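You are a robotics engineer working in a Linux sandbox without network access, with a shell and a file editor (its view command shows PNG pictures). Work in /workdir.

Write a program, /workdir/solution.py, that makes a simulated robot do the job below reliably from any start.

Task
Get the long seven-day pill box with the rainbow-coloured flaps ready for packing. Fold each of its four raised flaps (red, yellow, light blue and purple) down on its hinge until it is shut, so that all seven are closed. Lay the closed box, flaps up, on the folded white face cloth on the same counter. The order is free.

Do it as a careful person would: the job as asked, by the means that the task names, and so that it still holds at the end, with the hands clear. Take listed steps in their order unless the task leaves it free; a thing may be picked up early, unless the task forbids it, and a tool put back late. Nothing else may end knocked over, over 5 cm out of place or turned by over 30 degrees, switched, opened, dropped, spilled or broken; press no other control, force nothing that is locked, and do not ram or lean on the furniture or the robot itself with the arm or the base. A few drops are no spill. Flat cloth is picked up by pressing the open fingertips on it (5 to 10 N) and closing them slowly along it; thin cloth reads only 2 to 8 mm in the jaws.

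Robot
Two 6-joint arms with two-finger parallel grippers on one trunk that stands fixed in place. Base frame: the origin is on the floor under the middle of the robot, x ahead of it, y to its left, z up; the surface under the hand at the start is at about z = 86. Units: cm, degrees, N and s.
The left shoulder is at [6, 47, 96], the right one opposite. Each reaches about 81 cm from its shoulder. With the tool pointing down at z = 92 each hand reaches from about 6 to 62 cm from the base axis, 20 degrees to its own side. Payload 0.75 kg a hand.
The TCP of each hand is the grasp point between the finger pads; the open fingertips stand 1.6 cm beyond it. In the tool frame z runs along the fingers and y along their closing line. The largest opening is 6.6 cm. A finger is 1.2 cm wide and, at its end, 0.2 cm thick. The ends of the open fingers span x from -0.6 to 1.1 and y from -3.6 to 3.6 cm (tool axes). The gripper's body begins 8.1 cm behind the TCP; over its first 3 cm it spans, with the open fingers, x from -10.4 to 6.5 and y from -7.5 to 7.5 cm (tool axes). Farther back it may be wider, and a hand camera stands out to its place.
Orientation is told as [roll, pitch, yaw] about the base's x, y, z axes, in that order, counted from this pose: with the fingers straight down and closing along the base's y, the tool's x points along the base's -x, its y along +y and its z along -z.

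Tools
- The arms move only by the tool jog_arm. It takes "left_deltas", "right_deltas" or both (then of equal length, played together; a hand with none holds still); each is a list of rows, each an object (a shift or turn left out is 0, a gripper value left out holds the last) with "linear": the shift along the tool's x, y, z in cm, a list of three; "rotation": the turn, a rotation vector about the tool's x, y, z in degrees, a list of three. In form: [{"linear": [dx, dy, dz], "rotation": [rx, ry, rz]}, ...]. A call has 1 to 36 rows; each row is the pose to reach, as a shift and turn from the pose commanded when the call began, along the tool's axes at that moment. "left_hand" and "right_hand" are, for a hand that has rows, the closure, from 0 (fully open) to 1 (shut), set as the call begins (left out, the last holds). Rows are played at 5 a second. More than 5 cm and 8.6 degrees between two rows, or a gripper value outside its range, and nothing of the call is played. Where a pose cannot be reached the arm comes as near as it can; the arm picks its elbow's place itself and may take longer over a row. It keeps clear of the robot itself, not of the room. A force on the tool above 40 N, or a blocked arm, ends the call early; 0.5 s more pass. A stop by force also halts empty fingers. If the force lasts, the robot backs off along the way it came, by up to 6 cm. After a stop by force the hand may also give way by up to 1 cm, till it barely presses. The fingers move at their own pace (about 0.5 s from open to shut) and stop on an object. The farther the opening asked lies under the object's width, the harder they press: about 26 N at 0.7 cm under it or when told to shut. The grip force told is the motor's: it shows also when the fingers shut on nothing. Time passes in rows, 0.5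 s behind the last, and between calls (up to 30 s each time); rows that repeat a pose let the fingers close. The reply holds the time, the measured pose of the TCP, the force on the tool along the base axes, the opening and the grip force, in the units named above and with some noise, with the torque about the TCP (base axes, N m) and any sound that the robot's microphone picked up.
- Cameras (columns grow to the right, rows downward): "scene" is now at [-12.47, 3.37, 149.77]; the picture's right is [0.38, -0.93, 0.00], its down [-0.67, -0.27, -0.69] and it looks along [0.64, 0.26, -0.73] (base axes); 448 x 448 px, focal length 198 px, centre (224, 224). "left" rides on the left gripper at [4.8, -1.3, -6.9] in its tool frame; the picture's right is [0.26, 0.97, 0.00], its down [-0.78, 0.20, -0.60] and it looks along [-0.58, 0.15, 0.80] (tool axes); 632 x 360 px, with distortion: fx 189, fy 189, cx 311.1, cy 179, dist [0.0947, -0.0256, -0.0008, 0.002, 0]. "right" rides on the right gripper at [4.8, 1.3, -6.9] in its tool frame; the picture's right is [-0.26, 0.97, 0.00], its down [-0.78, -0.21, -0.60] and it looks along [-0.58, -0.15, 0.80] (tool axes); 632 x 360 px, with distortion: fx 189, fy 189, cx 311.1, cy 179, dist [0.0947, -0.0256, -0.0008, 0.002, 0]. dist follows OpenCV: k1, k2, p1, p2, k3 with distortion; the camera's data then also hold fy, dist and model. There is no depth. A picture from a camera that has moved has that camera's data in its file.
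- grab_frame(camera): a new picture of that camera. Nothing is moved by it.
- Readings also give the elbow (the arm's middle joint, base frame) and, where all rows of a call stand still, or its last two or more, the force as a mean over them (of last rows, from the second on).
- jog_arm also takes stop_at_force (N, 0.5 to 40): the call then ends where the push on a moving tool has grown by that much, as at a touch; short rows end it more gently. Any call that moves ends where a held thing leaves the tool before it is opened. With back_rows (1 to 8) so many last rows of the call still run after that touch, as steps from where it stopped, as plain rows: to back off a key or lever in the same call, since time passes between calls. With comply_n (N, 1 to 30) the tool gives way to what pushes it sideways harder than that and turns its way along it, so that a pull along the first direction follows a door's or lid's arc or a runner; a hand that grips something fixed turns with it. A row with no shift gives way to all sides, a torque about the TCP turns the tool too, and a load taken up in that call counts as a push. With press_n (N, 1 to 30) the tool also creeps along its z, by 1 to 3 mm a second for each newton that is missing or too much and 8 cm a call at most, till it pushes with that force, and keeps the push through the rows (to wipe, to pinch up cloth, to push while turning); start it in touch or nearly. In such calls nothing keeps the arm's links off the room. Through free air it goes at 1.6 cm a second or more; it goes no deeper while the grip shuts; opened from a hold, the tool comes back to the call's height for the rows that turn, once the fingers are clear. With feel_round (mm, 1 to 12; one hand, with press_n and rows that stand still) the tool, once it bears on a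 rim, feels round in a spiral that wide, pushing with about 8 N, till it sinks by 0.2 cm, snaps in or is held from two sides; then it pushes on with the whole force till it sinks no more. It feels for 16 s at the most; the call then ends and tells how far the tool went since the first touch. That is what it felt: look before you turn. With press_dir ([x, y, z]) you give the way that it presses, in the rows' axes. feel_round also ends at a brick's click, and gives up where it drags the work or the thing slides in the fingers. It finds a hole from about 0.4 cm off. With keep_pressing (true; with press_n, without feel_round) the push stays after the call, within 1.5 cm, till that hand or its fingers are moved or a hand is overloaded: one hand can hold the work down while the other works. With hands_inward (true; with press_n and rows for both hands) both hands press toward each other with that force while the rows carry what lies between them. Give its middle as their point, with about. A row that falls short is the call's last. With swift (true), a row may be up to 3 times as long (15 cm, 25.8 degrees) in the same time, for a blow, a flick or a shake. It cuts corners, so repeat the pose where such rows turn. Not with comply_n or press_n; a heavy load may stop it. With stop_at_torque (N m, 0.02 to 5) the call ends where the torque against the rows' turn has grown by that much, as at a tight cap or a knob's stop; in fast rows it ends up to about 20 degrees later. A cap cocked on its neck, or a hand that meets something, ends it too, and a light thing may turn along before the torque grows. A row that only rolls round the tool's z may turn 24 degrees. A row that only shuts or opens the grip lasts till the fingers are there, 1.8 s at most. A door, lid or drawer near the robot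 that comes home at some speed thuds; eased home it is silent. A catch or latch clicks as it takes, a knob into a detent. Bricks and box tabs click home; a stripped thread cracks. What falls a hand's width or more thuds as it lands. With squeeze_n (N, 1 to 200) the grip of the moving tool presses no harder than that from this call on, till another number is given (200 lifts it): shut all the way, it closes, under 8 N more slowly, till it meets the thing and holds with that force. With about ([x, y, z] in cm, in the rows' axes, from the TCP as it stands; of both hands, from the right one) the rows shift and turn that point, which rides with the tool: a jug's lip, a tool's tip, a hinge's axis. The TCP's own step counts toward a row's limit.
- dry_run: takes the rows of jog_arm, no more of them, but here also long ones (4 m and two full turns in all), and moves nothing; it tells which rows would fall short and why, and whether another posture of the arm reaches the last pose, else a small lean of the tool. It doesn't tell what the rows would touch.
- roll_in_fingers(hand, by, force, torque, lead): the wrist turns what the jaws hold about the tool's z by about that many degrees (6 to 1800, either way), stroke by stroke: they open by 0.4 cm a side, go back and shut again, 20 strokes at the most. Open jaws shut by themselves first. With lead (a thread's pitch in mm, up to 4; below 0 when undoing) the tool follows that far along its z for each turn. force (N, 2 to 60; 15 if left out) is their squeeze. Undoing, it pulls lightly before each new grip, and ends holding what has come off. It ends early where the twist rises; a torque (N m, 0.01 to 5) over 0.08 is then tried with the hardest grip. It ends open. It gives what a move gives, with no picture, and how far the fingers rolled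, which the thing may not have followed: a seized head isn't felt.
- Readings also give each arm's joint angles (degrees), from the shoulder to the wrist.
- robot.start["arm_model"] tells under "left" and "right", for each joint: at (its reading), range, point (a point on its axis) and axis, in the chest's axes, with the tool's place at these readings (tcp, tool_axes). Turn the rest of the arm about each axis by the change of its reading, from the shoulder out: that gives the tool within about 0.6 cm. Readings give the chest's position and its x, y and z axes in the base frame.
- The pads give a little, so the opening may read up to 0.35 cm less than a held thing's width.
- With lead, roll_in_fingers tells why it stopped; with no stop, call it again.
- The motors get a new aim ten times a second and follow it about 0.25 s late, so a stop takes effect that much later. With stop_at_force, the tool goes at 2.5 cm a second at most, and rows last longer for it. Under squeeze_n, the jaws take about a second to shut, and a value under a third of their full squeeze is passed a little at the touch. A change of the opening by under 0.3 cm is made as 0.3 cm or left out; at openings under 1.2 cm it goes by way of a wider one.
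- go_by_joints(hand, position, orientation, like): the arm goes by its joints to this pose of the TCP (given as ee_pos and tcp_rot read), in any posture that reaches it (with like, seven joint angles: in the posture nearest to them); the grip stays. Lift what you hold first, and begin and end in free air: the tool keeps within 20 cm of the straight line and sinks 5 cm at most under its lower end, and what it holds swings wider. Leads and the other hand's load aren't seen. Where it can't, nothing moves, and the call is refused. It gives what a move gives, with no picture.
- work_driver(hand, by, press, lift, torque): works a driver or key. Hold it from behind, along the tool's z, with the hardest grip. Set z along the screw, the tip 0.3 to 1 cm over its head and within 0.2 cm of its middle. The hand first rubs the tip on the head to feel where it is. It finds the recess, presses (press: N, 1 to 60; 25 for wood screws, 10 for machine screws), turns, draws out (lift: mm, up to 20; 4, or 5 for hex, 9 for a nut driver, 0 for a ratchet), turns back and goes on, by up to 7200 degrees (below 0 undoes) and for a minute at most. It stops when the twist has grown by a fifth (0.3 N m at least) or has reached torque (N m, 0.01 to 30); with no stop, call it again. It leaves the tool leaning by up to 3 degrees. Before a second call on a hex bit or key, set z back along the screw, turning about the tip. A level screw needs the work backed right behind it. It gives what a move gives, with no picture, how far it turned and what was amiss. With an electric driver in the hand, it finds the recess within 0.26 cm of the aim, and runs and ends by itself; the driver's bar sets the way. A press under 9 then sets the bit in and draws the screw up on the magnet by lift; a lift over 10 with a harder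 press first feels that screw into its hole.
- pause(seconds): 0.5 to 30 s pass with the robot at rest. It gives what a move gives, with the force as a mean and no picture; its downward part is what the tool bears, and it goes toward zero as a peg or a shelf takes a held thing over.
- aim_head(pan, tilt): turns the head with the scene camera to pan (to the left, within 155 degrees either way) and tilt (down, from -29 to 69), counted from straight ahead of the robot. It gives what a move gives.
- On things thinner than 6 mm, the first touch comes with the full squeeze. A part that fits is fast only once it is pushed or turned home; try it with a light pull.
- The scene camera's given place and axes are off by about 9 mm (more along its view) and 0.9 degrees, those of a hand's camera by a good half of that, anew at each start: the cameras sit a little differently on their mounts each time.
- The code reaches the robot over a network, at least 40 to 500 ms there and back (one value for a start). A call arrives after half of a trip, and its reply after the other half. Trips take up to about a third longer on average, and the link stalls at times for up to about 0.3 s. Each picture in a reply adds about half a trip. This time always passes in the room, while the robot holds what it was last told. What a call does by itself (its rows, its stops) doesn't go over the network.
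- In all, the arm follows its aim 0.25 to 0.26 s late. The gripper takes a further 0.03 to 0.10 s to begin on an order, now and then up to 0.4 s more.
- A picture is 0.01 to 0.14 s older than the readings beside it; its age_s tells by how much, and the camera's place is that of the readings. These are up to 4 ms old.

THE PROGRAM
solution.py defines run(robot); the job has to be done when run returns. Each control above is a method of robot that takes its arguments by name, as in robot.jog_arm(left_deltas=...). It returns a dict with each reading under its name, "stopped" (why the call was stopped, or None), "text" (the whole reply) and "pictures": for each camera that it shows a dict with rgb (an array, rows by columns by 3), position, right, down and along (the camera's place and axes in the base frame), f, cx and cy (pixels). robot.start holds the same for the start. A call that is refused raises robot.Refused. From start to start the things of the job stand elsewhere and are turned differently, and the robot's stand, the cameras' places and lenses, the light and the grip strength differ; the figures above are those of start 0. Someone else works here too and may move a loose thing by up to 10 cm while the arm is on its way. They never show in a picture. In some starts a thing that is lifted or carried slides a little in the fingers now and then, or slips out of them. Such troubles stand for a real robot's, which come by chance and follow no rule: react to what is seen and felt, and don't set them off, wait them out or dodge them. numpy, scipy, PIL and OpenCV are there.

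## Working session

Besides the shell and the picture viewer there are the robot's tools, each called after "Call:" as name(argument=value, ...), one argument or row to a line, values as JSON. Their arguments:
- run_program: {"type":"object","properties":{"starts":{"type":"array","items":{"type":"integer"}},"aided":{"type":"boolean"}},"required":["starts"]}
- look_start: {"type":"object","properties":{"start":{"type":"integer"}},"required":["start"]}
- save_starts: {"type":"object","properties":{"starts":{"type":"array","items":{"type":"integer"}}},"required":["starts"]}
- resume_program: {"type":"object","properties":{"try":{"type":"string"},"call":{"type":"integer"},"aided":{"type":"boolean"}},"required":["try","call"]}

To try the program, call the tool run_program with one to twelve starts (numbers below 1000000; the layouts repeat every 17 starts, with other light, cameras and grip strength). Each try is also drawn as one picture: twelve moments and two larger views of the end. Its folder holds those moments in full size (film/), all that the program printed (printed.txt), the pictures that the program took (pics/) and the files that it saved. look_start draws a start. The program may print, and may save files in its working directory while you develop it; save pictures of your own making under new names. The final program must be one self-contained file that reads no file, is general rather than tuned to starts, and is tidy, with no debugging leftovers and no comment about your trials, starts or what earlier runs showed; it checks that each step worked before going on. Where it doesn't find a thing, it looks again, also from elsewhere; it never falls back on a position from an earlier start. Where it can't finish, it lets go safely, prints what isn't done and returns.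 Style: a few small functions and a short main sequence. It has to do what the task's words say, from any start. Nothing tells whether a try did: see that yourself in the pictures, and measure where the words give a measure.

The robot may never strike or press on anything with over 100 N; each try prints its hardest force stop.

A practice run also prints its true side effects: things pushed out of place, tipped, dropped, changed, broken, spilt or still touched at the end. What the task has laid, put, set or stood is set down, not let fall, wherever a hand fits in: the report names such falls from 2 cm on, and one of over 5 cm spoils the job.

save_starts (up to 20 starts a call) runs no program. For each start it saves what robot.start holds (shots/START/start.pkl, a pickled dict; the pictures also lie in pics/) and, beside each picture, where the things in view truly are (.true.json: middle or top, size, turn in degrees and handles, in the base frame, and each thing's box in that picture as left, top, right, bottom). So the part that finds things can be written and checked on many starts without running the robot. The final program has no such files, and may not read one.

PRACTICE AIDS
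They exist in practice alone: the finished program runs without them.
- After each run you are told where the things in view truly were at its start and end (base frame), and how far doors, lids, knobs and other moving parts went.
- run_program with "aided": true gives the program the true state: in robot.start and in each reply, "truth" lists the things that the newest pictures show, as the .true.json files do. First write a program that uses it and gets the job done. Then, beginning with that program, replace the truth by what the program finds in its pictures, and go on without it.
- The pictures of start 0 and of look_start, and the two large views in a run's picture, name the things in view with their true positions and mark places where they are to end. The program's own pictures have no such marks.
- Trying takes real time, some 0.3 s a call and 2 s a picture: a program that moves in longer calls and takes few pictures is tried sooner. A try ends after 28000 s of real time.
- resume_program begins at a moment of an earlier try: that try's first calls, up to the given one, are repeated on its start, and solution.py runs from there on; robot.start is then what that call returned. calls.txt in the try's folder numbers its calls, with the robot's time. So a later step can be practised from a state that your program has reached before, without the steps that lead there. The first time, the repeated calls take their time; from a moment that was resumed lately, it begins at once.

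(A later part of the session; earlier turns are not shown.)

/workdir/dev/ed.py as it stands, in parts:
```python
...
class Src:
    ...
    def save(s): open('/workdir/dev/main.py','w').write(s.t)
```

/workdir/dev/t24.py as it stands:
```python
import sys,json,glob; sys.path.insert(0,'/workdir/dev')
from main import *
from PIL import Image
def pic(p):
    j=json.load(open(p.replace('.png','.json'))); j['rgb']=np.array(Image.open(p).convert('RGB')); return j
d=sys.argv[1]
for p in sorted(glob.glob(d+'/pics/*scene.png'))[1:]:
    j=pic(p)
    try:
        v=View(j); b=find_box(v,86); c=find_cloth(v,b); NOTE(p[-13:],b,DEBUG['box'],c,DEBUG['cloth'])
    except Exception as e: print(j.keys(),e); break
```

View /tmp/m.png

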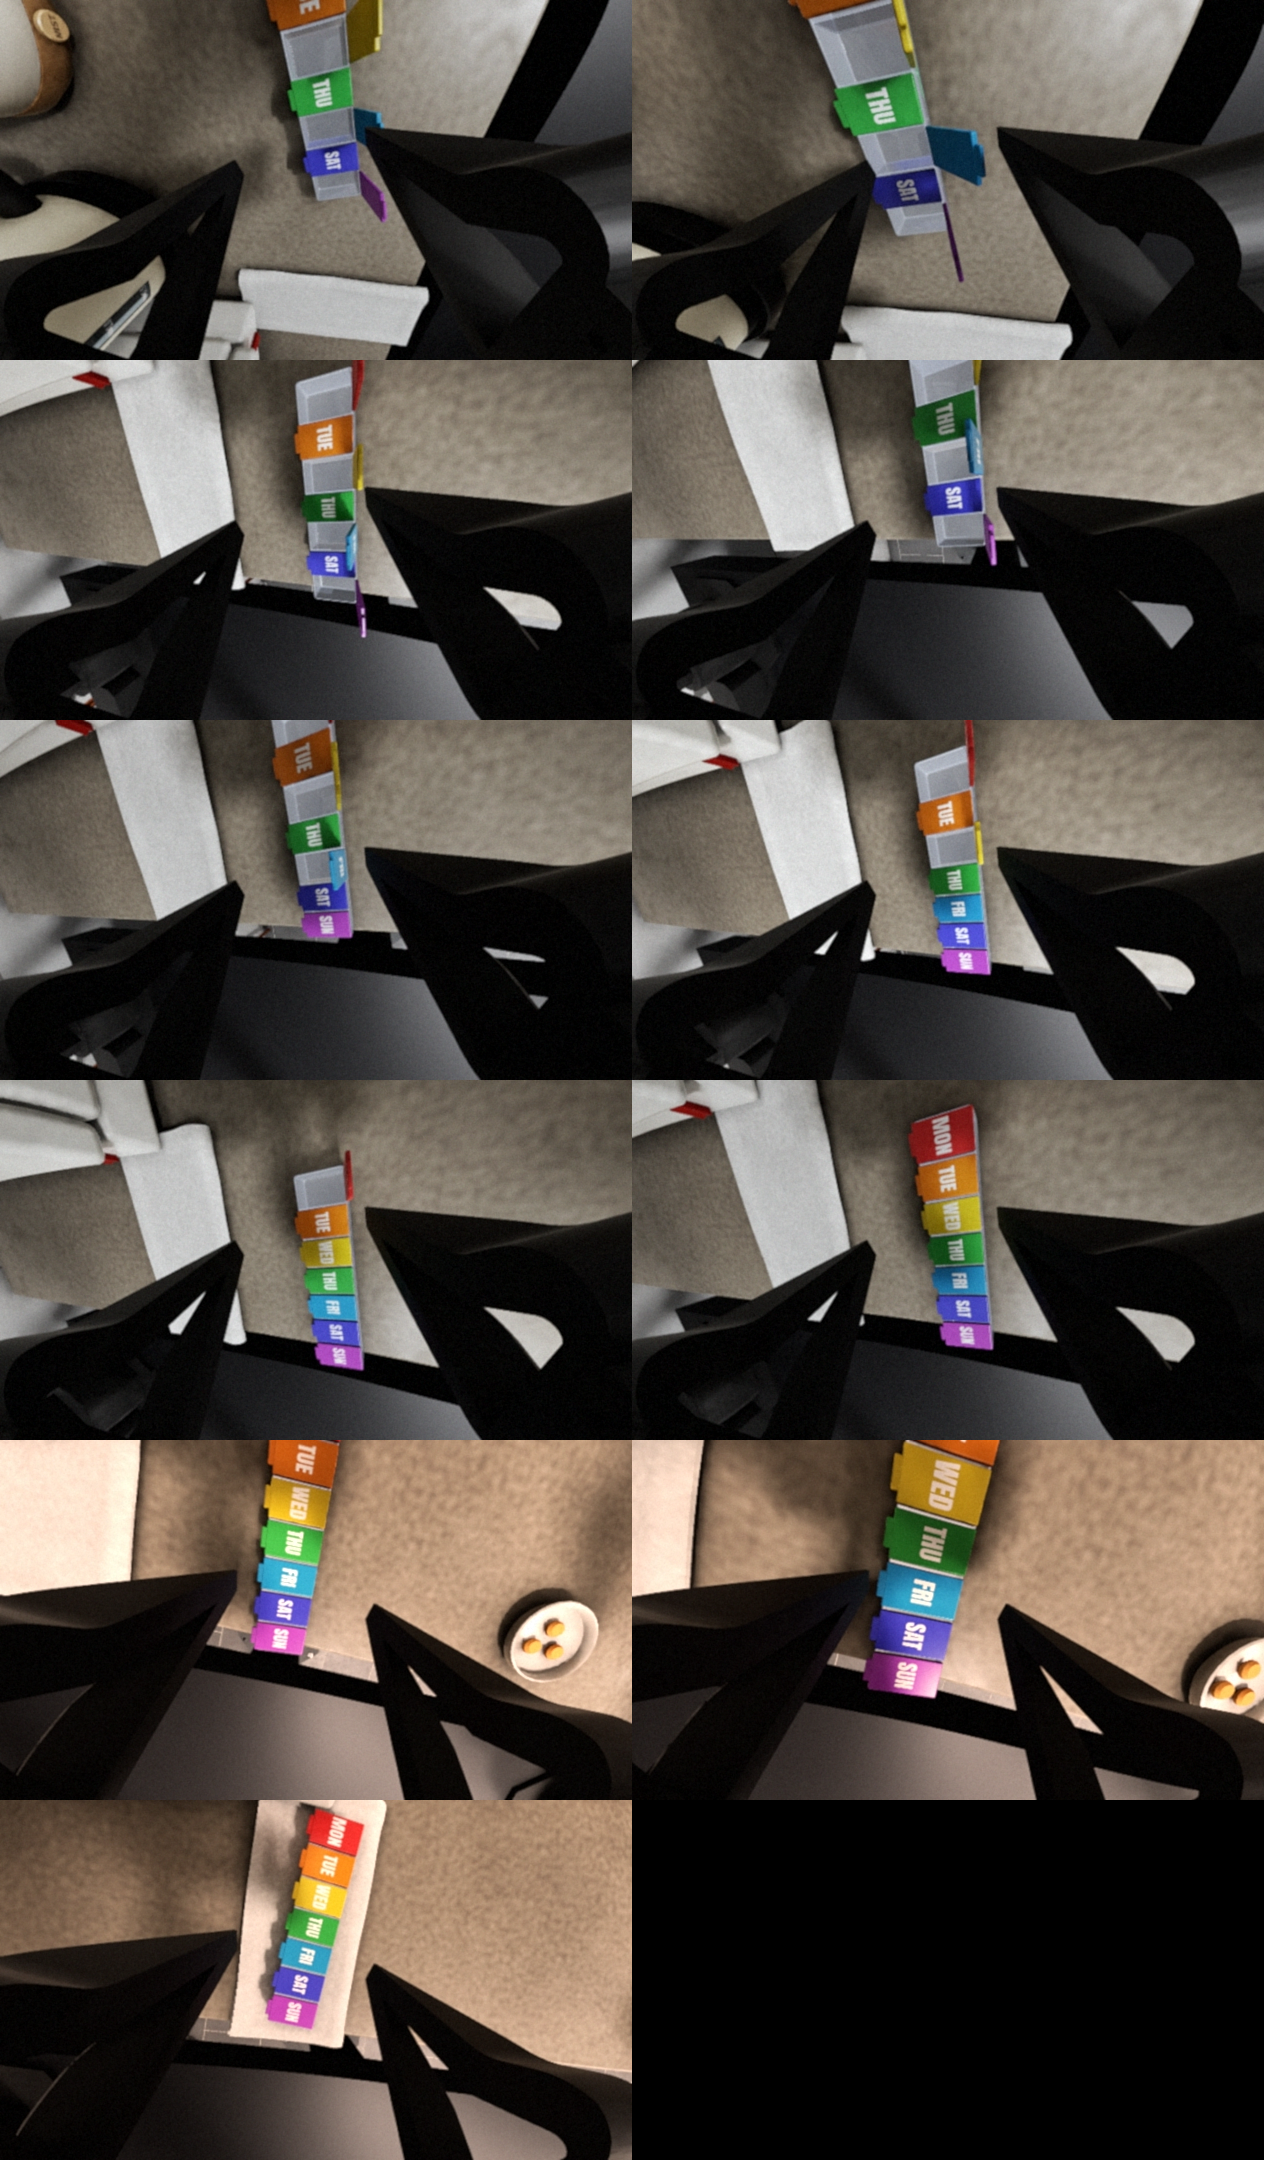

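Call:
run_program(
  starts=[595000,340001,510002,680003,850004,935005,170006,255007,425008],
)

```text
start 595000: the program ran to its end; ended at 183 s after 83 calls; force stops 0; side effects: none; picture: runs/014_start595000/film.png
truly, at the start (base frame, cm): Monday lid of the pill box middle [42.3, 12.7, 90.5], turned to 100.0 degrees (shut 0.0, open 125.0); Wednesday lid of the pill box middle [44.2, 7.8, 90.5], turned to 100.0 degrees (shut 0.0, open 125.0); Friday lid of the pill box middle [46.0, 3.0, 90.5], turned to 100.0 degrees (shut 0.0, open 125.0); Sunday lid of the pill box middle [47.9, -1.9, 90.5], turned to 100.0 degrees (shut 0.0, open 125.0); pill box middle [42.7, 4.5, 87.1], turned -69.0 degrees; face cloth middle [40.0, 23.6, 86.6], its own corners [[27.8, 29.7, 86.3], [27.9, 29.3, 86.9], [52.0, 29.0, 86.9], [51.9, 29.5, 86.3]], 52% lying open; Tuesday lid of the pill box middle [40.8, 9.3, 88.4], turned to -0.0 degrees (shut 0.0, open 125.0); Thursday lid of the pill box middle [42.6, 4.5, 88.4], turned to -0.0 degrees (shut 0.0, open 125.0); Saturday lid of the pill box middle [44.5, -0.4, 88.4], turned to -0.0 degrees (shut 0.0, open 125.0); hot towel cabinet switch middle [49.8, 28.0, 89.4], turned to -7.0 degrees (shut -7.0, open 7.0); vitamin tablet middle [47.4, -19.3, 86.8], turned -90.0 degrees; vitamin tablet middle [47.4, -21.7, 86.8], turned -90.0 degrees; hot towel cabinet door middle [49.7, 42.9, 105.9], turned to 0.0 degrees (shut 0.0, open 110.0); tablet dish middle [48.2, -20.5, 86.8], turned -90.0 degrees; vitamin tablet middle [49.5, -20.5, 86.8], turned -90.0 degrees; kettle switch middle [57.3, 7.8, 89.8], turned to 0.0 degrees (shut 0.0, open 14.0)
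truly, at the end (base frame, cm): Monday lid of the pill box middle [31.9, 22.3, 89.4], turned to -0.0 degrees (shut 0.0, open 125.0); Wednesday lid of the pill box middle [37.1, 22.1, 89.4], turned to -0.0 degrees (shut 0.0, open 125.0); Friday lid of the pill box middle [42.3, 22.0, 89.4], turned to -0.0 degrees (shut 0.0, open 125.0); Sunday lid of the pill box middle [47.5, 21.8, 89.4], turned to -0.0 degrees (shut 0.0, open 125.0); pill box middle [39.7, 22.1, 88.1], turned -2.0 degrees; face cloth middle [40.0, 23.6, 86.5], its own corners [[27.8, 29.7, 86.3], [27.9, 29.3, 86.9], [52.0, 29.0, 86.9], [51.9, 29.5, 86.3]], 52% lying open; Tuesday lid of the pill box middle [34.5, 22.2, 89.4], turned to -0.0 degrees (shut 0.0, open 125.0); Thursday lid of the pill box middle [39.7, 22.0, 89.4], turned to -0.0 degrees (shut 0.0, open 125.0); hot towel cabinet door middle [49.7, 42.9, 105.9], turned to 0.0 degrees (shut 0.0, open 110.0); electric toothbrush button middle [50.6, -30.5, 97.6], slid to -0.0 (shut 0.0, open 0.3); Saturday lid of the pill box middle [44.9, 21.9, 89.4], turned to -0.0 degrees (shut 0.0, open 125.0); hot towel cabinet switch middle [49.8, 28.0, 89.4], turned to -7.0 degrees (shut -7.0, open 7.0); electric toothbrush middle [52.0, -30.5, 96.7], turned -90.0 degrees; face cleansing brush button middle [51.0, -43.5, 89.3], slid to -0.0 (shut 0.0, open 0.3); face cleansing brush middle [51.0, -46.5, 87.5], turned -90.0 degrees; face brush head middle [51.0, -50.5, 89.9], turned to 0.0 degrees (shut 0.0, open 360.0)
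truly, parts that move: Monday lid of the pill box turns from 0 (shut) to 125 (open) degrees: 100 at the start, -0 to 100.2 on the way, -0 at the end; Wednesday lid of the pill box turns from 0 (shut) to 125 (open) degrees: 100 at the start, -0 to 100 on the way, -0 at the end; Friday lid of the pill box turns from 0 (shut) to 125 (open) degrees: 100 at the start, -0 to 100.2 on the way, -0 at the end; Sunday lid of the pill box turns from 0 (shut) to 125 (open) degrees: 100 at the start, -0 to 100.2 on the way, -0 at the end; Tuesday lid of the pill box turns from 0 (shut) to 125 (open) degrees: -0 at the start, -0 to -0 on the way, -0 at the end; Thursday lid of the pill box turns from 0 (shut) to 125 (open) degrees: -0 at the start, -0 to -0 on the way, -0 at the end; Saturday lid of the pill box turns from 0 (shut) to 125 (open) degrees: -0 at the start, -0 to -0 on the way, -0 at the end; hot towel cabinet switch turns from -7 (shut) to 7 (open) degrees: -7 at the start, -7 to -7 on the way, -7 at the end
All seven flaps are shut and the box lies on the cloth.

start 340001: the program ran to its end; ended at 186 s after 90 calls; force stops 0; side effects: none; picture: runs/014_start340001/film.png
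truly, at the start (base frame, cm): Wednesday lid of the pill box middle [45.5, 4.5, 90.5], turned to 100.0 degrees (shut 0.0, open 125.0); Friday lid of the pill box middle [40.4, 3.2, 90.5], turned to 100.0 degrees (shut 0.0, open 125.0); Sunday lid of the pill box middle [35.4, 1.9, 90.5], turned to 100.0 degrees (shut 0.0, open 125.0); pill box middle [42.3, 6.3, 87.1], turned -166.0 degrees; face cloth middle [35.0, 18.6, 86.6], its own corners [[22.9, 24.7, 86.3], [23.0, 24.2, 86.9], [47.0, 24.0, 86.9], [46.9, 24.4, 86.3]], 52% lying open; vitamin tablet middle [33.2, -16.6, 86.8], turned -90.0 degrees; vitamin tablet middle [35.3, -17.8, 86.8], turned -90.0 degrees; tablet dish middle [34.0, -17.8, 86.8], turned -90.0 degrees; vitamin tablet middle [33.2, -19.0, 86.8], turned -90.0 degrees; Saturday lid of the pill box middle [37.2, 5.1, 88.4], turned to -0.0 degrees (shut 0.0, open 125.0); Thursday lid of the pill box middle [42.3, 6.4, 88.4], turned to -0.0 degrees (shut 0.0, open 125.0); hot towel cabinet door middle [44.7, 37.9, 105.9], turned to 0.0 degrees (shut 0.0, open 110.0); kettle switch middle [52.3, 2.7, 89.8], turned to 0.0 degrees (shut 0.0, open 14.0); Tuesday lid of the pill box middle [47.3, 7.7, 88.4], turned to -0.0 degrees (shut 0.0, open 125.0); aroma diffuser power button middle [56.5, -12.5, 88.0], slid to -0.0 (shut 0.0, open 0.3); hot towel cabinet switch middle [44.8, 23.0, 89.4], turned to -7.0 degrees (shut -7.0, open 7.0)
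truly, at the end (base frame, cm): Monday lid of the pill box middle [42.5, 17.4, 89.4], turned to -0.0 degrees (shut 0.0, open 125.0); Wednesday lid of the pill box middle [37.3, 17.6, 89.4], turned to -0.0 degrees (shut 0.0, open 125.0); Friday lid of the pill box middle [32.1, 17.7, 89.4], turned to -0.0 degrees (shut 0.0, open 125.0); Sunday lid of the pill box middle [26.9, 17.9, 89.4], turned to -0.0 degrees (shut 0.0, open 125.0); pill box middle [34.7, 17.5, 88.1], turned 178.0 degrees; face cloth middle [35.1, 18.5, 86.5], its own corners [[22.9, 24.7, 86.3], [23.0, 24.3, 86.9], [47.0, 23.9, 86.9], [47.0, 24.3, 86.3]], 52% lying open; hot towel cabinet door middle [44.7, 37.9, 105.9], turned to 0.0 degrees (shut 0.0, open 110.0); electric toothbrush button middle [45.6, -35.5, 97.6], slid to -0.0 (shut 0.0, open 0.3); Saturday lid of the pill box middle [29.5, 17.8, 89.4], turned to -0.0 degrees (shut 0.0, open 125.0); vitamin tablet middle [33.2, -19.0, 86.8], turned -90.0 degrees; electric toothbrush middle [47.0, -35.5, 96.7], turned -90.0 degrees; Thursday lid of the pill box middle [34.7, 17.6, 89.4], turned to -0.0 degrees (shut 0.0, open 125.0); tablet dish middle [34.0, -17.8, 86.8], turned -90.0 degrees; vitamin tablet middle [33.2, -16.6, 86.8], turned -90.0 degrees; vitamin tablet middle [35.3, -17.8, 86.8], turned -90.0 degrees; face cleansing brush button middle [46.0, -48.5, 89.3], slid to -0.0 (shut 0.0, open 0.3)
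truly, parts that move: Wednesday lid of the pill box turns from 0 (shut) to 125 (open) degrees: 100 at the start, -0 to 100 on the way, -0 at the end; Friday lid of the pill box turns from 0 (shut) to 125 (open) degrees: 100 at the start, -0 to 100 on the way, -0 at the end; Sunday lid of the pill box turns from 0 (shut) to 125 (open) degrees: 100 at the start, -0 to 100 on the way, -0 at the end; Saturday lid of the pill box turns from 0 (shut) to 125 (open) degrees: -0 at the start, -0 to -0 on the way, -0 at the end; Thursday lid of the pill box turns from 0 (shut) to 125 (open) degrees: -0 at the start, -0 to -0 on the way, -0 at the end; hot towel cabinet door turns from 0 (shut) to 110 (open) degrees: 0 at the start, 0 to 0 on the way, 0 at the end; kettle switch turns from 0 (shut) to 14 (open) degrees: 0 at the start, 0 to 0 on the way, 0 at the end; Tuesday lid of the pill box turns from 0 (shut) to 125 (open) degrees: -0 at the start, -0 to -0 on the way, -0 at the end
All seven flaps are shut and the box lies on the cloth.

start 510002: the program ran to its end; ended at 192 s after 91 calls; force stops 0; side effects: none; picture: runs/014_start510002/film.png
truly, at the start (base frame, cm): Monday lid of the pill box middle [26.1, 1.7, 90.5], turned to 100.0 degrees (shut 0.0, open 125.0); Wednesday lid of the pill box middle [29.9, 5.2, 90.5], turned to 100.0 degrees (shut 0.0, open 125.0); Friday lid of the pill box middle [33.7, 8.7, 90.5], turned to 100.0 degrees (shut 0.0, open 125.0); Sunday lid of the pill box middle [37.5, 12.3, 90.5], turned to 100.0 degrees (shut 0.0, open 125.0); pill box middle [33.5, 5.1, 87.1], turned 43.0 degrees; face cloth middle [35.0, 23.6, 86.6], its own corners [[22.9, 29.7, 86.3], [23.0, 29.2, 86.9], [47.0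, 29.0, 86.9], [46.9, 29.4, 86.3]], 52% lying open; vitamin tablet middle [37.3, -19.3, 86.8], turned -90.0 degrees; Tuesday lid of the pill box middle [29.8, 1.5, 88.4], turned to -0.0 degrees (shut 0.0, open 125.0); tablet dish middle [38.1, -20.5, 86.8], turned -90.0 degrees; vitamin tablet middle [39.4, -20.5, 86.8], turned -90.0 degrees; vitamin tablet middle [37.3, -21.7, 86.8], turned -90.0 degrees; Thursday lid of the pill box middle [33.6, 5.0, 88.4], turned to -0.0 degrees (shut 0.0, open 125.0); Saturday lid of the pill box middle [37.4, 8.6, 88.4], turned to -0.0 degrees (shut 0.0, open 125.0); electric toothbrush button middle [45.6, -30.5, 97.6], slid to -0.0 (shut 0.0, open 0.3); electric toothbrush middle [47.0, -30.5, 96.7], turned -90.0 degrees; aroma diffuser power button middle [56.5, -7.5, 88.0], slid to -0.0 (shut 0.0, open 0.3)
truly, at the end (base frame, cm): Monday lid of the pill box middle [26.1, 22.8, 89.5], turned to -0.0 degrees (shut 0.0, open 125.0); Wednesday lid of the pill box middle [31.3, 22.9, 89.4], turned to -0.0 degrees (shut 0.0, open 125.0); Friday lid of the pill box middle [36.5, 23.1, 89.4], turned to -0.0 degrees (shut 0.0, open 125.0); Sunday lid of the pill box middle [41.7, 23.2, 89.4], turned to -0.0 degrees (shut 0.0, open 125.0); pill box middle [33.9, 23.1, 88.1], turned 2.0 degrees; face cloth middle [35.5, 23.4, 86.5], its own corners [[23.5, 29.8, 86.3], [23.6, 29.4, 86.9], [47.6, 28.6, 86.9], [47.5, 29.1, 86.3]], 53% lying open; Tuesday lid of the pill box middle [28.7, 22.9, 89.4], turned to -0.0 degrees (shut 0.0, open 125.0); Thursday lid of the pill box middle [33.9, 23.0, 89.4], turned to -0.0 degrees (shut 0.0, open 125.0); hot towel cabinet door middle [44.7, 42.9, 105.9], turned to 0.0 degrees (shut 0.0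, open 110.0); electric toothbrush button middle [45.6, -30.5, 97.6], slid to -0.0 (shut 0.0, open 0.3); Saturday lid of the pill box middle [39.1, 23.2, 89.4], turned to -0.0 degrees (shut 0.0, open 125.0); vitamin tablet middle [37.3, -21.7, 86.8], turned -90.0 degrees; electric toothbrush middle [47.0, -30.5, 96.7], turned -90.0 degrees; face cleansing brush button middle [46.0, -43.5, 89.3], slid to -0.0 (shut 0.0, open 0.3); tablet dish middle [38.1, -20.5, 86.8], turned -90.0 degrees; vitamin tablet middle [37.3, -19.3, 86.8], turned -90.0 degrees
truly, parts that move: Monday lid of the pill box turns from 0 (shut) to 125 (open) degrees: 100 at the start, -0 to 100 on the way, -0 at the end; Wednesday lid of the pill box turns from 0 (shut) to 125 (open) degrees: 100 at the start, -0 to 100 on the way, -0 at the end; Friday lid of the pill box turns from 0 (shut) to 125 (open) degrees: 100 at the start, -0 to 100.1 on the way, -0 at the end; Sunday lid of the pill box turns from 0 (shut) to 125 (open) degrees: 100 at the start, -0 to 100.1 on the way, -0 at the end; Tuesday lid of the pill box turns from 0 (shut) to 125 (open) degrees: -0 at the start, -0 to 0.1 on the way, -0 at the end; Thursday lid of the pill box turns from 0 (shut) to 125 (open) degrees: -0 at the start, -0 to -0 on the way, -0 at the end; Saturday lid of the pill box turns from 0 (shut) to 125 (open) degrees: -0 at the start, -0 to -0 on the way, -0 at the end; electric toothbrush button slides from 0 (shut) to 3 (open) mm: -0 at the start, -0 to -0 on the way, -0 at the end
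All seven flaps are shut and the box lies on the cloth.

start 680003: the program ran to its end; ended at 194 s after 86 calls; force stops 0; side effects: none; picture: runs/014_start680003/film.png
truly, at the start (base frame, cm): Monday lid of the pill box middle [47.8, -17.3, 90.5], turned to 100.0 degrees (shut 0.0, open 125.0); Wednesday lid of the pill box middle [42.6, -16.5, 90.5], turned to 100.0 degrees (shut 0.0, open 125.0); Friday lid of the pill box middle [37.5, -15.6, 90.5], turned to 100.0 degrees (shut 0.0, open 125.0); Sunday lid of the pill box middle [32.4, -14.7, 90.5], turned to 100.0 degrees (shut 0.0, open 125.0); pill box middle [40.5, -13.5, 87.1], turned 170.0 degrees; face cloth middle [40.0, 23.6, 86.6], its own corners [[27.9, 29.6, 86.3], [28.0, 29.2, 86.9], [52.0, 29.0, 86.9], [51.9, 29.4, 86.3]], 52% lying open; Saturday lid of the pill box middle [35.4, -12.5, 88.4], turned to -0.0 degrees (shut 0.0, open 125.0); Thursday lid of the pill box middle [40.5, -13.4, 88.4], turned to -0.0 degrees (shut 0.0, open 125.0); Tuesday lid of the pill box middle [45.6, -14.3, 88.4], turned to -0.0 degrees (shut 0.0, open 125.0); kettle switch middle [57.3, 7.7, 89.8], turned to 0.0 degrees (shut 0.0, open 14.0); electric toothbrush button middle [50.6, -30.5, 97.6], slid to -0.0 (shut 0.0, open 0.3); vitamin tablet middle [38.2, -33.5, 86.8], turned -90.0 degrees; vitamin tablet middle [38.2, -35.9, 86.8], turned -90.0 degrees; tablet dish middle [39.0, -34.7, 86.8], turned -90.0 degrees; vitamin tablet middle [40.3, -34.7, 86.8], turned -90.0 degrees; electric toothbrush middle [52.0, -30.5, 96.7], turned -90.0 degrees
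truly, at the end (base frame, cm): Monday lid of the pill box middle [48.2, 23.1, 89.4], turned to -0.0 degrees (shut 0.0, open 125.0); Wednesday lid of the pill box middle [43.0, 23.0, 89.4], turned to -0.0 degrees (shut 0.0, open 125.0); Friday lid of the pill box middle [37.8, 23.0, 89.4], turned to -0.0 degrees (shut 0.0, open 125.0); Sunday lid of the pill box middle [32.6, 23.0, 89.4], turned to -0.0 degrees (shut 0.0, open 125.0); pill box middle [40.4, 22.9, 88.1], turned -180.0 degrees; face cloth middle [40.0, 23.6, 86.5], its own corners [[27.9, 29.7, 86.3], [28.0, 29.2, 86.9], [52.0, 29.0, 86.9], [51.9, 29.4, 86.3]], 52% lying open; vitamin tablet middle [38.2, -35.9, 86.8], turned -90.0 degrees; vitamin tablet middle [38.2, -33.5, 86.8], turned -90.0 degrees; tablet dish middle [39.0, -34.7, 86.8], turned -90.0 degrees; Saturday lid of the pill box middle [35.2, 23.0, 89.4], turned to -0.0 degrees (shut 0.0, open 125.0); vitamin tablet middle [40.3, -34.7, 86.8], turned -90.0 degrees; Thursday lid of the pill box middle [40.4, 23.0, 89.4], turned to -0.0 degrees (shut 0.0, open 125.0); hot towel cabinet door middle [49.7, 42.9, 105.9], turned to 0.0 degrees (shut 0.0, open 110.0); electric toothbrush button middle [50.6, -30.5, 97.6], slid to -0.0 (shut 0.0, open 0.3); Tuesday lid of the pill box middle [45.6, 23.1, 89.4], turned to -0.0 degrees (shut 0.0, open 125.0); face cleansing brush button middle [51.0, -43.5, 89.3], slid to -0.0 (shut 0.0, open 0.3)
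truly, parts that move: Monday lid of the pill box turns from 0 (shut) to 125 (open) degrees: 100 at the start, -0 to 100 on the way, -0 at the end; Wednesday lid of the pill box turns from 0 (shut) to 125 (open) degrees: 100 at the start, -0 to 100 on the way, -0 at the end; Friday lid of the pill box turns from 0 (shut) to 125 (open) degrees: 100 at the start, -0 to 100 on the way, -0 at the end; Sunday lid of the pill box turns from 0 (shut) to 125 (open) degrees: 100 at the start, -0 to 100 on the way, -0 at the end; Saturday lid of the pill box turns from 0 (shut) to 125 (open) degrees: -0 at the start, -0 to 0.3 on the way, -0 at the end; Thursday lid of the pill box turns from 0 (shut) to 125 (open) degrees: -0 at the start, -0 to -0 on the way, -0 at the end; Tuesday lid of the pill box turns from 0 (shut) to 125 (open) degrees: -0 at the start, -0 to -0 on the way, -0 at the end; kettle switch turns from 0 (shut) to 14 (open) degrees: 0 at the start, 0 to 0 on the way, 0 at the end
All seven flaps are shut and the box lies on the cloth.

start 850004: the program ran to its end; ended at 188 s after 86 calls; force stops 0; side effects: none; picture: runs/014_start850004/film.png
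truly, at the start (base frame, cm): Monday lid of the pill box middle [43.3, -0.7, 90.5], turned to 100.0 degrees (shut 0.0, open 125.0); Wednesday lid of the pill box middle [41.5, -5.6, 90.5], turned to 100.0 degrees (shut 0.0, open 125.0); Friday lid of the pill box middle [39.7, -10.4, 90.5], turned to 100.0 degrees (shut 0.0, open 125.0); Sunday lid of the pill box middle [37.9, -15.3, 90.5], turned to 100.0 degrees (shut 0.0, open 125.0); pill box middle [38.2, -7.1, 87.1], turned -111.0 degrees; face cloth middle [35.0, 18.6, 86.6], its own corners [[22.9, 24.7, 86.3], [23.0, 24.2, 86.9], [47.0, 24.0, 86.9], [46.9, 24.4, 86.3]], 52% lying open; Tuesday lid of the pill box middle [39.9, -2.2, 88.4], turned to -0.0 degrees (shut 0.0, open 125.0); Thursday lid of the pill box middle [38.1, -7.1, 88.4], turned to -0.0 degrees (shut 0.0, open 125.0); Saturday lid of the pill box middle [36.3, -11.9, 88.4], turned to -0.0 degrees (shut 0.0, open 125.0); electric toothbrush button middle [45.6, -35.5, 97.6], slid to -0.0 (shut 0.0, open 0.3); hot towel cabinet switch middle [44.8, 23.0, 89.4], turned to -7.0 degrees (shut -7.0, open 7.0); electric toothbrush middle [47.0, -35.5, 96.7], turned -90.0 degrees; kettle switch middle [52.3, 2.7, 89.8], turned to 0.0 degrees (shut 0.0, open 14.0); vitamin tablet middle [45.9, -24.3, 86.8], turned -90.0 degrees; vitamin tablet middle [45.9, -26.7, 86.8], turned -90.0 degrees; tablet dish middle [46.7, -25.5, 86.8], turned -90.0 degrees
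truly, at the end (base frame, cm): Monday lid of the pill box middle [26.1, 17.9, 89.4], turned to -0.0 degrees (shut 0.0, open 125.0); Wednesday lid of the pill box middle [31.3, 17.9, 89.4], turned to -0.0 degrees (shut 0.0, open 125.0); Friday lid of the pill box middle [36.5, 18.0, 89.4], turned to -0.0 degrees (shut 0.0, open 125.0); Sunday lid of the pill box middle [41.7, 18.1, 89.4], turned to -0.0 degrees (shut 0.0, open 125.0); pill box middle [33.9, 18.1, 88.1], turned 1.0 degrees; face cloth middle [35.0, 18.6, 86.5], its own corners [[22.9, 24.7, 86.3], [22.9, 24.2, 86.9], [47.0, 24.0, 86.9], [46.9, 24.4, 86.3]], 52% lying open; hot towel cabinet door middle [44.7, 37.9, 105.9], turned to 0.0 degrees (shut 0.0, open 110.0); Tuesday lid of the pill box middle [28.7, 17.9, 89.4], turned to -0.0 degrees (shut 0.0, open 125.0); electric toothbrush button middle [45.6, -35.5, 97.6], slid to -0.0 (shut 0.0, open 0.3); Thursday lid of the pill box middle [33.9, 18.0, 89.4], turned to -0.0 degrees (shut 0.0, open 125.0); electric toothbrush middle [47.0, -35.5, 96.7], turned -90.0 degrees; Saturday lid of the pill box middle [39.1, 18.1, 89.4], turned to -0.0 degrees (shut 0.0, open 125.0); face cleansing brush button middle [46.0, -48.5, 89.3], slid to -0.0 (shut 0.0, open 0.3); vitamin tablet middle [45.9, -26.7, 86.8], turned -90.0 degrees; vitamin tablet middle [45.9, -24.3, 86.8], turned -90.0 degrees; face cleansing brush middle [46.0, -51.5, 87.5], turned -90.0 degrees
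truly, parts that move: Monday lid of the pill box turns from 0 (shut) to 125 (open) degrees: 100 at the start, -0 to 100 on the way, -0 at the end; Wednesday lid of the pill box turns from 0 (shut) to 125 (open) degrees: 100 at the start, -0 to 100 on the way, -0 at the end; Friday lid of the pill box turns from 0 (shut) to 125 (open) degrees: 100 at the start, -0 to 100 on the way, -0 at the end; Sunday lid of the pill box turns from 0 (shut) to 125 (open) degrees: 100 at the start, -0 to 100 on the way, -0 at the end; Tuesday lid of the pill box turns from 0 (shut) to 125 (open) degrees: -0 at the start, -0 to -0 on the way, -0 at the end; Thursday lid of the pill box turns from 0 (shut) to 125 (open) degrees: -0 at the start, -0 to -0 on the way, -0 at the end; Saturday lid of the pill box turns from 0 (shut) to 125 (open) degrees: -0 at the start, -0 to -0 on the way, -0 at the end; electric toothbrush button slides from 0 (shut) to 3 (open) mm: -0 at the start, -0 to -0 on the way, -0 at the end
All seven flaps are shut and the box lies on the cloth.

start 935005: the program ran to its end; ended at 200 s after 85 calls; force stops 0; side effects: none; picture: runs/014_start935005/film.png
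truly, at the start (base frame, cm): Monday lid of the pill box middle [28.9, 0.6, 90.5], turned to 100.0 degrees (shut 0.0, open 125.0); Wednesday lid of the pill box middle [33.1, -2.5, 90.5], turned to 100.0 degrees (shut 0.0, open 125.0); Friday lid of the pill box middle [37.3, -5.6, 90.5], turned to 100.0 degrees (shut 0.0, open 125.0); Sunday lid of the pill box middle [41.5, -8.7, 90.5], turned to 100.0 degrees (shut 0.0, open 125.0); pill box middle [33.7, -6.1, 87.1], turned -36.0 degrees; face cloth middle [35.0, 18.6, 86.6], its own corners [[22.8, 24.7, 86.3], [22.9, 24.3, 86.9], [47.0, 24.0, 86.9], [46.9, 24.5, 86.3]], 52% lying open; electric toothbrush middle [47.0, -35.5, 96.7], turned -90.0 degrees; Tuesday lid of the pill box middle [29.5, -3.1, 88.4], turned to -0.0 degrees (shut 0.0, open 125.0); vitamin tablet middle [33.2, -35.8, 86.8], turned -90.0 degrees; vitamin tablet middle [35.3, -37.0, 86.8], turned -90.0 degrees; tablet dish middle [34.0, -37.0, 86.8], turned -90.0 degrees; vitamin tablet middle [33.2, -38.2, 86.8], turned -90.0 degrees; Thursday lid of the pill box middle [33.6, -6.2, 88.4], turned to -0.0 degrees (shut 0.0, open 125.0); Saturday lid of the pill box middle [37.8, -9.3, 88.4], turned to -0.0 degrees (shut 0.0, open 125.0); hot towel cabinet switch middle [44.8, 23.0, 89.4], turned to -7.0 degrees (shut -7.0, open 7.0); face cleansing brush button middle [46.0, -48.5, 89.3], slid to -0.0 (shut 0.0, open 0.3)
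truly, at the end (base frame, cm): Monday lid of the pill box middle [26.1, 17.8, 89.4], turned to -0.0 degrees (shut 0.0, open 125.0); Wednesday lid of the pill box middle [31.3, 18.1, 89.4], turned to -0.0 degrees (shut 0.0, open 125.0); Friday lid of the pill box middle [36.5, 18.3, 89.4], turned to -0.0 degrees (shut 0.0, open 125.0); Sunday lid of the pill box middle [41.7, 18.5, 89.4], turned to -0.0 degrees (shut 0.0, open 125.0); pill box middle [33.9, 18.3, 88.1], turned 3.0 degrees; face cloth middle [35.0, 18.6, 86.5], its own corners [[22.8, 24.7, 86.3], [22.9, 24.3, 86.9], [47.0, 24.0, 86.9], [46.9, 24.5, 86.3]], 52% lying open; vitamin tablet middle [33.2, -38.2, 86.8], turned -90.0 degrees; vitamin tablet middle [33.2, -35.8, 86.8], turned -90.0 degrees; tablet dish middle [34.0, -37.0, 86.8], turned -90.0 degrees; vitamin tablet middle [35.3, -37.0, 86.8], turned -90.0 degrees; hot towel cabinet door middle [44.7, 37.9, 105.9], turned to -0.0 degrees (shut 0.0, open 110.0); Tuesday lid of the pill box middle [28.7, 17.9, 89.4], turned to -0.0 degrees (shut 0.0, open 125.0); electric toothbrush button middle [45.6, -35.5, 97.6], slid to -0.0 (shut 0.0, open 0.3); Thursday lid of the pill box middle [33.9, 18.2, 89.4], turned to -0.0 degrees (shut 0.0, open 125.0); electric toothbrush middle [47.0, -35.5, 96.7], turned -90.0 degrees; Saturday lid of the pill box middle [39.1, 18.4, 89.4], turned to -0.0 degrees (shut 0.0, open 125.0)
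truly, parts that move: Monday lid of the pill box turns from 0 (shut) to 125 (open) degrees: 100 at the start, -0 to 100 on the way, -0 at the end; Wednesday lid of the pill box turns from 0 (shut) to 125 (open) degrees: 100 at the start, -0 to 100 on the way, -0 at the end; Friday lid of the pill box turns from 0 (shut) to 125 (open) degrees: 100 at the start, -0 to 100 on the way, -0 at the end; Sunday lid of the pill box turns from 0 (shut) to 125 (open) degrees: 100 at the start, -0 to 100 on the way, -0 at the end; Tuesday lid of the pill box turns from 0 (shut) to 125 (open) degrees: -0 at the start, -0 to 1.1 on the way, -0 at the end; Thursday lid of the pill box turns from 0 (shut) to 125 (open) degrees: -0 at the start, -0 to -0 on the way, -0 at the end; Saturday lid of the pill box turns from 0 (shut) to 125 (open) degrees: -0 at the start, -0 to -0 on the way, -0 at the end; hot towel cabinet switch turns from -7 (shut) to 7 (open) degrees: -7 at the start, -7 to -7 on the way, -7 at the end
All seven flaps are shut and the box lies on the cloth.

start 170006: the program ran to its end; ended at 223 s after 111 calls; force stops 0; side effects: none; picture: runs/014_start170006/film.png
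truly, at the start (base frame, cm): Monday lid of the pill box middle [38.8, -2.8, 90.5], turned to 100.0 degrees (shut 0.0, open 125.0); Wednesday lid of the pill box middle [38.8, 2.4, 90.5], turned to 100.0 degrees (shut 0.0, open 125.0); Friday lid of the pill box middle [38.7, 7.6, 90.5], turned to 100.0 degrees (shut 0.0, open 125.0); Sunday lid of the pill box middle [38.7, 12.8, 90.5], turned to 100.0 degrees (shut 0.0, open 125.0); pill box middle [41.3, 5.0, 87.1], turned 90.0 degrees; face cloth middle [40.0, 23.6, 86.6], its own corners [[27.9, 29.6, 86.3], [28.0, 29.2, 86.9], [52.0, 29.0, 86.9], [51.9, 29.4, 86.3]], 52% lying open; hot towel cabinet switch middle [49.8, 28.0, 89.4], turned to -7.0 degrees (shut -7.0, open 7.0); Saturday lid of the pill box middle [41.4, 10.2, 88.4], turned to -0.0 degrees (shut 0.0, open 125.0); Tuesday lid of the pill box middle [41.4, -0.2, 88.4], turned to -0.0 degrees (shut 0.0, open 125.0); hot towel cabinet door middle [49.7, 42.9, 105.9], turned to 0.0 degrees (shut 0.0, open 110.0); Thursday lid of the pill box middle [41.4, 5.0, 88.4], turned to -0.0 degrees (shut 0.0, open 125.0); vitamin tablet middle [42.6, -19.3, 86.8], turned -90.0 degrees; vitamin tablet middle [42.6, -21.7, 86.8], turned -90.0 degrees; tablet dish middle [43.4, -20.5, 86.8], turned -90.0 degrees; vitamin tablet middle [44.7, -20.5, 86.8], turned -90.0 degrees; kettle switch middle [57.3, 7.7, 89.8], turned to 0.0 degrees (shut 0.0, open 14.0)
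truly, at the end (base frame, cm): Monday lid of the pill box middle [47.5, 22.1, 89.4], turned to -0.0 degrees (shut 0.0, open 125.0); Wednesday lid of the pill box middle [42.4, 22.6, 89.4], turned to -0.0 degrees (shut 0.0, open 125.0); Friday lid of the pill box middle [37.2, 23.1, 89.4], turned to -0.0 degrees (shut 0.0, open 125.0); Sunday lid of the pill box middle [32.0, 23.6, 89.4], turned to -0.0 degrees (shut 0.0, open 125.0); pill box middle [39.8, 22.8, 88.1], turned 175.0 degrees; face cloth middle [40.0, 23.6, 86.5], its own corners [[27.9, 29.6, 86.3], [28.0, 29.2, 86.9], [52.0, 29.0, 86.9], [51.9, 29.4, 86.3]], 52% lying open; Saturday lid of the pill box middle [34.6, 23.3, 89.4], turned to -0.0 degrees (shut 0.0, open 125.0); Thursday lid of the pill box middle [39.8, 22.9, 89.4], turned to -0.0 degrees (shut 0.0, open 125.0); hot towel cabinet door middle [49.7, 42.9, 105.9], turned to 0.0 degrees (shut 0.0, open 110.0); electric toothbrush button middle [50.6, -30.5, 97.6], slid to -0.0 (shut 0.0, open 0.3); Tuesday lid of the pill box middle [44.9, 22.4, 89.4], turned to -0.0 degrees (shut 0.0, open 125.0); vitamin tablet middle [42.6, -21.7, 86.8], turned -90.0 degrees; vitamin tablet middle [42.6, -19.3, 86.8], turned -90.0 degrees; tablet dish middle [43.4, -20.5, 86.8], turned -90.0 degrees; face cleansing brush button middle [51.0, -43.5, 89.3], slid to -0.0 (shut 0.0, open 0.3); hot towel cabinet switch middle [49.8, 28.0, 89.4], turned to -7.0 degrees (shut -7.0, open 7.0)
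truly, parts that move: Monday lid of the pill box turns from 0 (shut) to 125 (open) degrees: 100 at the start, -0 to 100.1 on the way, -0 at the end; Wednesday lid of the pill box turns from 0 (shut) to 125 (open) degrees: 100 at the start, -0 to 100.1 on the way, -0 at the end; Friday lid of the pill box turns from 0 (shut) to 125 (open) degrees: 100 at the start, -0 to 100 on the way, -0 at the end; Sunday lid of the pill box turns from 0 (shut) to 125 (open) degrees: 100 at the start, -0 to 100.1 on the way, -0 at the end; hot towel cabinet switch turns from -7 (shut) to 7 (open) degrees: -7 at the start, -7 to -7 on the way, -7 at the end; Saturday lid of the pill box turns from 0 (shut) to 125 (open) degrees: -0 at the start, -0 to -0 on the way, -0 at the end; Tuesday lid of the pill box turns from 0 (shut) to 125 (open) degrees: -0 at the start, -0 to -0 on the way, -0 at the end; hot towel cabinet door turns from 0 (shut) to 110 (open) degrees: 0 at the start, 0 to 0 on the way, 0 at the end
All seven flaps are shut and the box lies on the cloth.

start 255007: the program ran to its end; ended at 210 s after 91 calls; force stops 0; side effects: none; picture: runs/014_start255007/film.png
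truly, at the start (base frame, cm): Monday lid of the pill box middle [23.0, -30.2, 90.5], turned to 100.0 degrees (shut 0.0, open 125.0); Wednesday lid of the pill box middle [28.2, -29.5, 90.5], turned to 100.0 degrees (shut 0.0, open 125.0); Friday lid of the pill box middle [33.3, -28.8, 90.5], turned to 100.0 degrees (shut 0.0, open 125.0); Sunday lid of the pill box middle [38.5, -28.2, 90.5], turned to 100.0 degrees (shut 0.0, open 125.0); pill box middle [31.1, -31.7, 87.1], turned 7.0 degrees; face cloth middle [35.0, 18.6, 86.6], its own corners [[22.8, 24.7, 86.3], [22.9, 24.3, 86.9], [47.0, 24.0, 86.9], [46.9, 24.5, 86.3]], 52% lying open; vitamin tablet middle [33.2, -45.3, 86.8], turned -90.0 degrees; vitamin tablet middle [33.2, -42.9, 86.8], turned -90.0 degrees; kettle switch middle [52.3, 2.8, 89.8], turned to 0.0 degrees (shut 0.0, open 14.0); vitamin tablet middle [35.3, -44.1, 86.8], turned -90.0 degrees; tablet dish middle [34.0, -44.1, 86.8], turned -90.0 degrees; electric toothbrush middle [47.0, -35.5, 96.7], turned -90.0 degrees; face cleansing brush button middle [46.0, -48.5, 89.3], slid to -0.0 (shut 0.0, open 0.3); Thursday lid of the pill box middle [31.1, -31.8, 88.4], turned to -0.0 degrees (shut 0.0, open 125.0); Tuesday lid of the pill box middle [26.0, -32.5, 88.4], turned to -0.0 degrees (shut 0.0, open 125.0); face brush head middle [46.0, -55.5, 89.9], turned to 0.0 degrees (shut 0.0, open 360.0)
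truly, at the end (base frame, cm): Monday lid of the pill box middle [25.4, 18.0, 89.5], turned to -0.0 degrees (shut 0.0, open 125.0); Wednesday lid of the pill box middle [30.6, 18.4, 89.4], turned to -0.0 degrees (shut 0.0, open 125.0); Friday lid of the pill box middle [35.8, 18.7, 89.4], turned to -0.0 degrees (shut 0.0, open 125.0); Sunday lid of the pill box middle [41.0, 19.1, 89.4], turned to -0.0 degrees (shut 0.0, open 125.0); pill box middle [33.2, 18.7, 88.1], turned 4.0 degrees; face cloth middle [35.0, 18.6, 86.5], its own corners [[22.8, 24.7, 86.3], [22.9, 24.2, 86.9], [47.0, 24.0, 86.9], [46.9, 24.5, 86.3]], 52% lying open; vitamin tablet middle [33.2, -42.9, 86.8], turned -90.0 degrees; vitamin tablet middle [33.2, -45.3, 86.8], turned -90.0 degrees; tablet dish middle [34.0, -44.1, 86.8], turned -90.0 degrees; vitamin tablet middle [35.3, -44.1, 86.8], turned -90.0 degrees; hot towel cabinet door middle [44.7, 37.9, 105.9], turned to 0.0 degrees (shut 0.0, open 110.0); Tuesday lid of the pill box middle [28.0, 18.2, 89.5], turned to -0.0 degrees (shut 0.0, open 125.0); electric toothbrush button middle [45.6, -35.5, 97.6], slid to -0.0 (shut 0.0, open 0.3); Thursday lid of the pill box middle [33.2, 18.6, 89.4], turned to -0.0 degrees (shut 0.0, open 125.0); electric toothbrush middle [47.0, -35.5, 96.7], turned -90.0 degrees; Saturday lid of the pill box middle [38.4, 18.9, 89.4], turned to -0.0 degrees (shut 0.0, open 125.0)
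truly, parts that move: Monday lid of the pill box turns from 0 (shut) to 125 (open) degrees: 100 at the start, -0 to 100 on the way, -0 at the end; Wednesday lid of the pill box turns from 0 (shut) to 125 (open) degrees: 100 at the start, -0 to 100 on the way, -0 at the end; Friday lid of the pill box turns from 0 (shut) to 125 (open) degrees: 100 at the start, -0 to 100 on the way, -0 at the end; Sunday lid of the pill box turns from 0 (shut) to 125 (open) degrees: 100 at the start, -0 to 100 on the way, -0 at the end; kettle switch turns from 0 (shut) to 14 (open) degrees: 0 at the start, 0 to 0 on the way, 0 at the end; face cleansing brush button slides from 0 (shut) to 3 (open) mm: -0 at the start, -0 to -0 on the way, -0 at the end; Thursday lid of the pill box turns from 0 (shut) to 125 (open) degrees: -0 at the start, -0 to -0 on the way, -0 at the end; Tuesday lid of the pill box turns from 0 (shut) to 125 (open) degrees: -0 at the start, -0 to -0 on the way, -0 at the end
Looking again, as the box is not where the head saw it.
All seven flaps are shut and the box lies on the cloth.

start 425008: the program ran to its end; ended at 192 s after 88 calls; force stops 0; side effects: none; picture: runs/014_start425008/film.png
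truly, at the start (base frame, cm): Monday lid of the pill box middle [50.5, 5.4, 90.5], turned to 100.0 degrees (shut 0.0, open 125.0); Wednesday lid of the pill box middle [45.7, 3.4, 90.5], turned to 100.0 degrees (shut 0.0, open 125.0); Friday lid of the pill box middle [40.9, 1.4, 90.5], turned to 100.0 degrees (shut 0.0, open 125.0); Sunday lid of the pill box middle [36.1, -0.5, 90.5], turned to 100.0 degrees (shut 0.0, open 125.0); pill box middle [42.3, 4.8, 87.1], turned -158.0 degrees; face cloth middle [35.0, 23.6, 86.6], its own corners [[22.9, 29.7, 86.3], [23.0, 29.2, 86.9], [47.0, 29.0, 86.9], [46.9, 29.4, 86.3]], 52% lying open; Saturday lid of the pill box middle [37.5, 2.9, 88.4], turned to -0.0 degrees (shut 0.0, open 125.0); vitamin tablet middle [39.9, -19.3, 86.8], turned -90.0 degrees; tablet dish middle [40.7, -20.5, 86.8], turned -90.0 degrees; vitamin tablet middle [39.9, -21.7, 86.8], turned -90.0 degrees; vitamin tablet middle [42.0, -20.5, 86.8], turned -90.0 degrees; Thursday lid of the pill box middle [42.3, 4.9, 88.4], turned to -0.0 degrees (shut 0.0, open 125.0); hot towel cabinet switch middle [44.8, 28.0, 89.4], turned to -7.0 degrees (shut -7.0, open 7.0); Tuesday lid of the pill box middle [47.1, 6.9, 88.4], turned to -0.0 degrees (shut 0.0, open 125.0); electric toothbrush middle [47.0, -30.5, 96.7], turned -90.0 degrees; hot towel cabinet door middle [44.7, 42.9, 105.9], turned to 0.0 degrees (shut 0.0, open 110.0)
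truly, at the end (base frame, cm): Monday lid of the pill box middle [42.6, 21.7, 89.4], turned to -0.0 degrees (shut 0.0, open 125.0); Wednesday lid of the pill box middle [37.4, 22.1, 89.4], turned to -0.0 degrees (shut 0.0, open 125.0); Friday lid of the pill box middle [32.2, 22.5, 89.4], turned to -0.0 degrees (shut 0.0, open 125.0); Sunday lid of the pill box middle [27.0, 22.9, 89.4], turned to -0.0 degrees (shut 0.0, open 125.0); pill box middle [34.8, 22.2, 88.1], turned 175.0 degrees; face cloth middle [35.0, 23.6, 86.5], its own corners [[22.9, 29.7, 86.3], [22.9, 29.2, 86.9], [47.0, 29.0, 86.9], [46.9, 29.5, 86.3]], 52% lying open; Saturday lid of the pill box middle [29.6, 22.7, 89.4], turned to -0.0 degrees (shut 0.0, open 125.0); hot towel cabinet door middle [44.7, 42.9, 105.9], turned to 0.0 degrees (shut 0.0, open 110.0); Thursday lid of the pill box middle [34.8, 22.3, 89.4], turned to -0.0 degrees (shut 0.0, open 125.0); electric toothbrush button middle [45.6, -30.5, 97.6], slid to -0.0 (shut 0.0, open 0.3); Tuesday lid of the pill box middle [40.0, 21.9, 89.4], turned to -0.0 degrees (shut 0.0, open 125.0); electric toothbrush middle [47.0, -30.5, 96.7], turned -90.0 degrees; face cleansing brush button middle [46.0, -43.5, 89.3], slid to -0.0 (shut 0.0, open 0.3); hot towel cabinet switch middle [44.8, 28.0, 89.4], turned to -7.0 degrees (shut -7.0, open 7.0); face cleansing brush middle [46.0, -46.5, 87.5], turned -90.0 degrees; face brush head middle [46.0, -50.5, 89.9], turned to 0.0 degrees (shut 0.0, open 360.0)
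truly, parts that move: Monday lid of the pill box turns from 0 (shut) to 125 (open) degrees: 100 at the start, -0 to 100.1 on the way, -0 at the end; Wednesday lid of the pill box turns from 0 (shut) to 125 (open) degrees: 100 at the start, -0 to 100 on the way, -0 at the end; Friday lid of the pill box turns from 0 (shut) to 125 (open) degrees: 100 at the start, -0 to 100 on the way, -0 at the end; Sunday lid of the pill box turns from 0 (shut) to 125 (open) degrees: 100 at the start, -0 to 100 on the way, -0 at the end; Saturday lid of the pill box turns from 0 (shut) to 125 (open) degrees: -0 at the start, -0 to 0.8 on the way, -0 at the end; Thursday lid of the pill box turns from 0 (shut) to 125 (open) degrees: -0 at the start, -0 to -0 on the way, -0 at the end; hot towel cabinet switch turns from -7 (shut) to 7 (open) degrees: -7 at the start, -7 to -7 on the way, -7 at the end; Tuesday lid of the pill box turns from 0 (shut) to 125 (open) degrees: -0 at the start, -0 to -0 on the way, -0 at the end
All seven flaps are shut and the box lies on the cloth.
```

```bash
cd /workdir && for s in 170006 510002 255007; do echo $s; python dev/t24.py runs/014_start$s; done; ls runs/014_start170006/pics/*.png | xargs -n1 basename | tr '\n' ' '; python - <<'E'
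from PIL import Image
import glob
ps=sorted(glob.glob('/workdir/runs/014_start170006/pics/*scene.png'))[1:]
W=Image.new('RGB',(420*3,300*2))
for i,p in enumerate(ps[:6]): W.paste(Image.open(p).crop((140,140,308,260)).resize((420,300),Image.LANCZOS),(420*(i%3),300*(i//3)))
W.save('/tmp/m.png')
E
```

```text
170006
007_scene.png (41.5,3.5,86.0|91) 3.9 (39.5,22.0,87.0|-1) 2.1
037_scene.png (39.0,3.0,86.0|-184) 2.6 (39.5,22.0,87.0|-1) 2.1
068_scene.png (39.5,-2.0,86.0|-182) 3.2 (39.5,22.0,87.0|-1) 2.1
106_scene.png (39.5,-2.0,86.0|-179) 4.3 (39.5,22.0,87.0|-1) 2.1
138_scene.png (40.0,22.0,86.0|-185) 4.1 (39.5,22.0,87.0|-1) 2.1
510002
007_scene.png (33.0,5.0,86.0|45) 2.9 (34.0,23.0,87.0|-1) 2.1
036_scene.png (34.0,-1.0,86.0|4) 3.6 (34.0,23.0,87.0|-1) 2.1
085_scene.png (33.5,0.0,86.0|-4) 4.2 (33.5,23.0,87.0|-1) 2.1
115_scene.png (33.5,23.0,86.0|1) 4.2 (34.5,23.0,87.0|-1) 2.2
255007
007_scene.png (32.5,-31.5,86.0|7) 2.7 (35.0,20.5,87.0|2) 1.5
035_scene.png (35.0,1.5,86.0|-3) 3.8 (35.0,20.5,87.0|2) 1.6
045_scene.png (35.5,1.5,86.0|-2) 3.8 (35.0,20.5,87.0|2) 1.6
084_scene.png (34.5,3.0,86.0|-5) 4.1 (35.0,20.5,87.0|2) 1.6
114_scene.png (35.0,21.0,86.0|5) 3.8 (35.0,20.0,87.0|-2) 1.9
000_left.png 000_right.png 000_scene.png 007_scene.png 010_left.png 014_left.png 037_scene.png 041_left.png 045_left.png 068_scene.png 072_right.png 075_right.png 081_right.png 088_right.png 094_right.png 100_right.png 106_scene.png 110_left.png 113_left.png 132_left.png 138_scene.png 
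```

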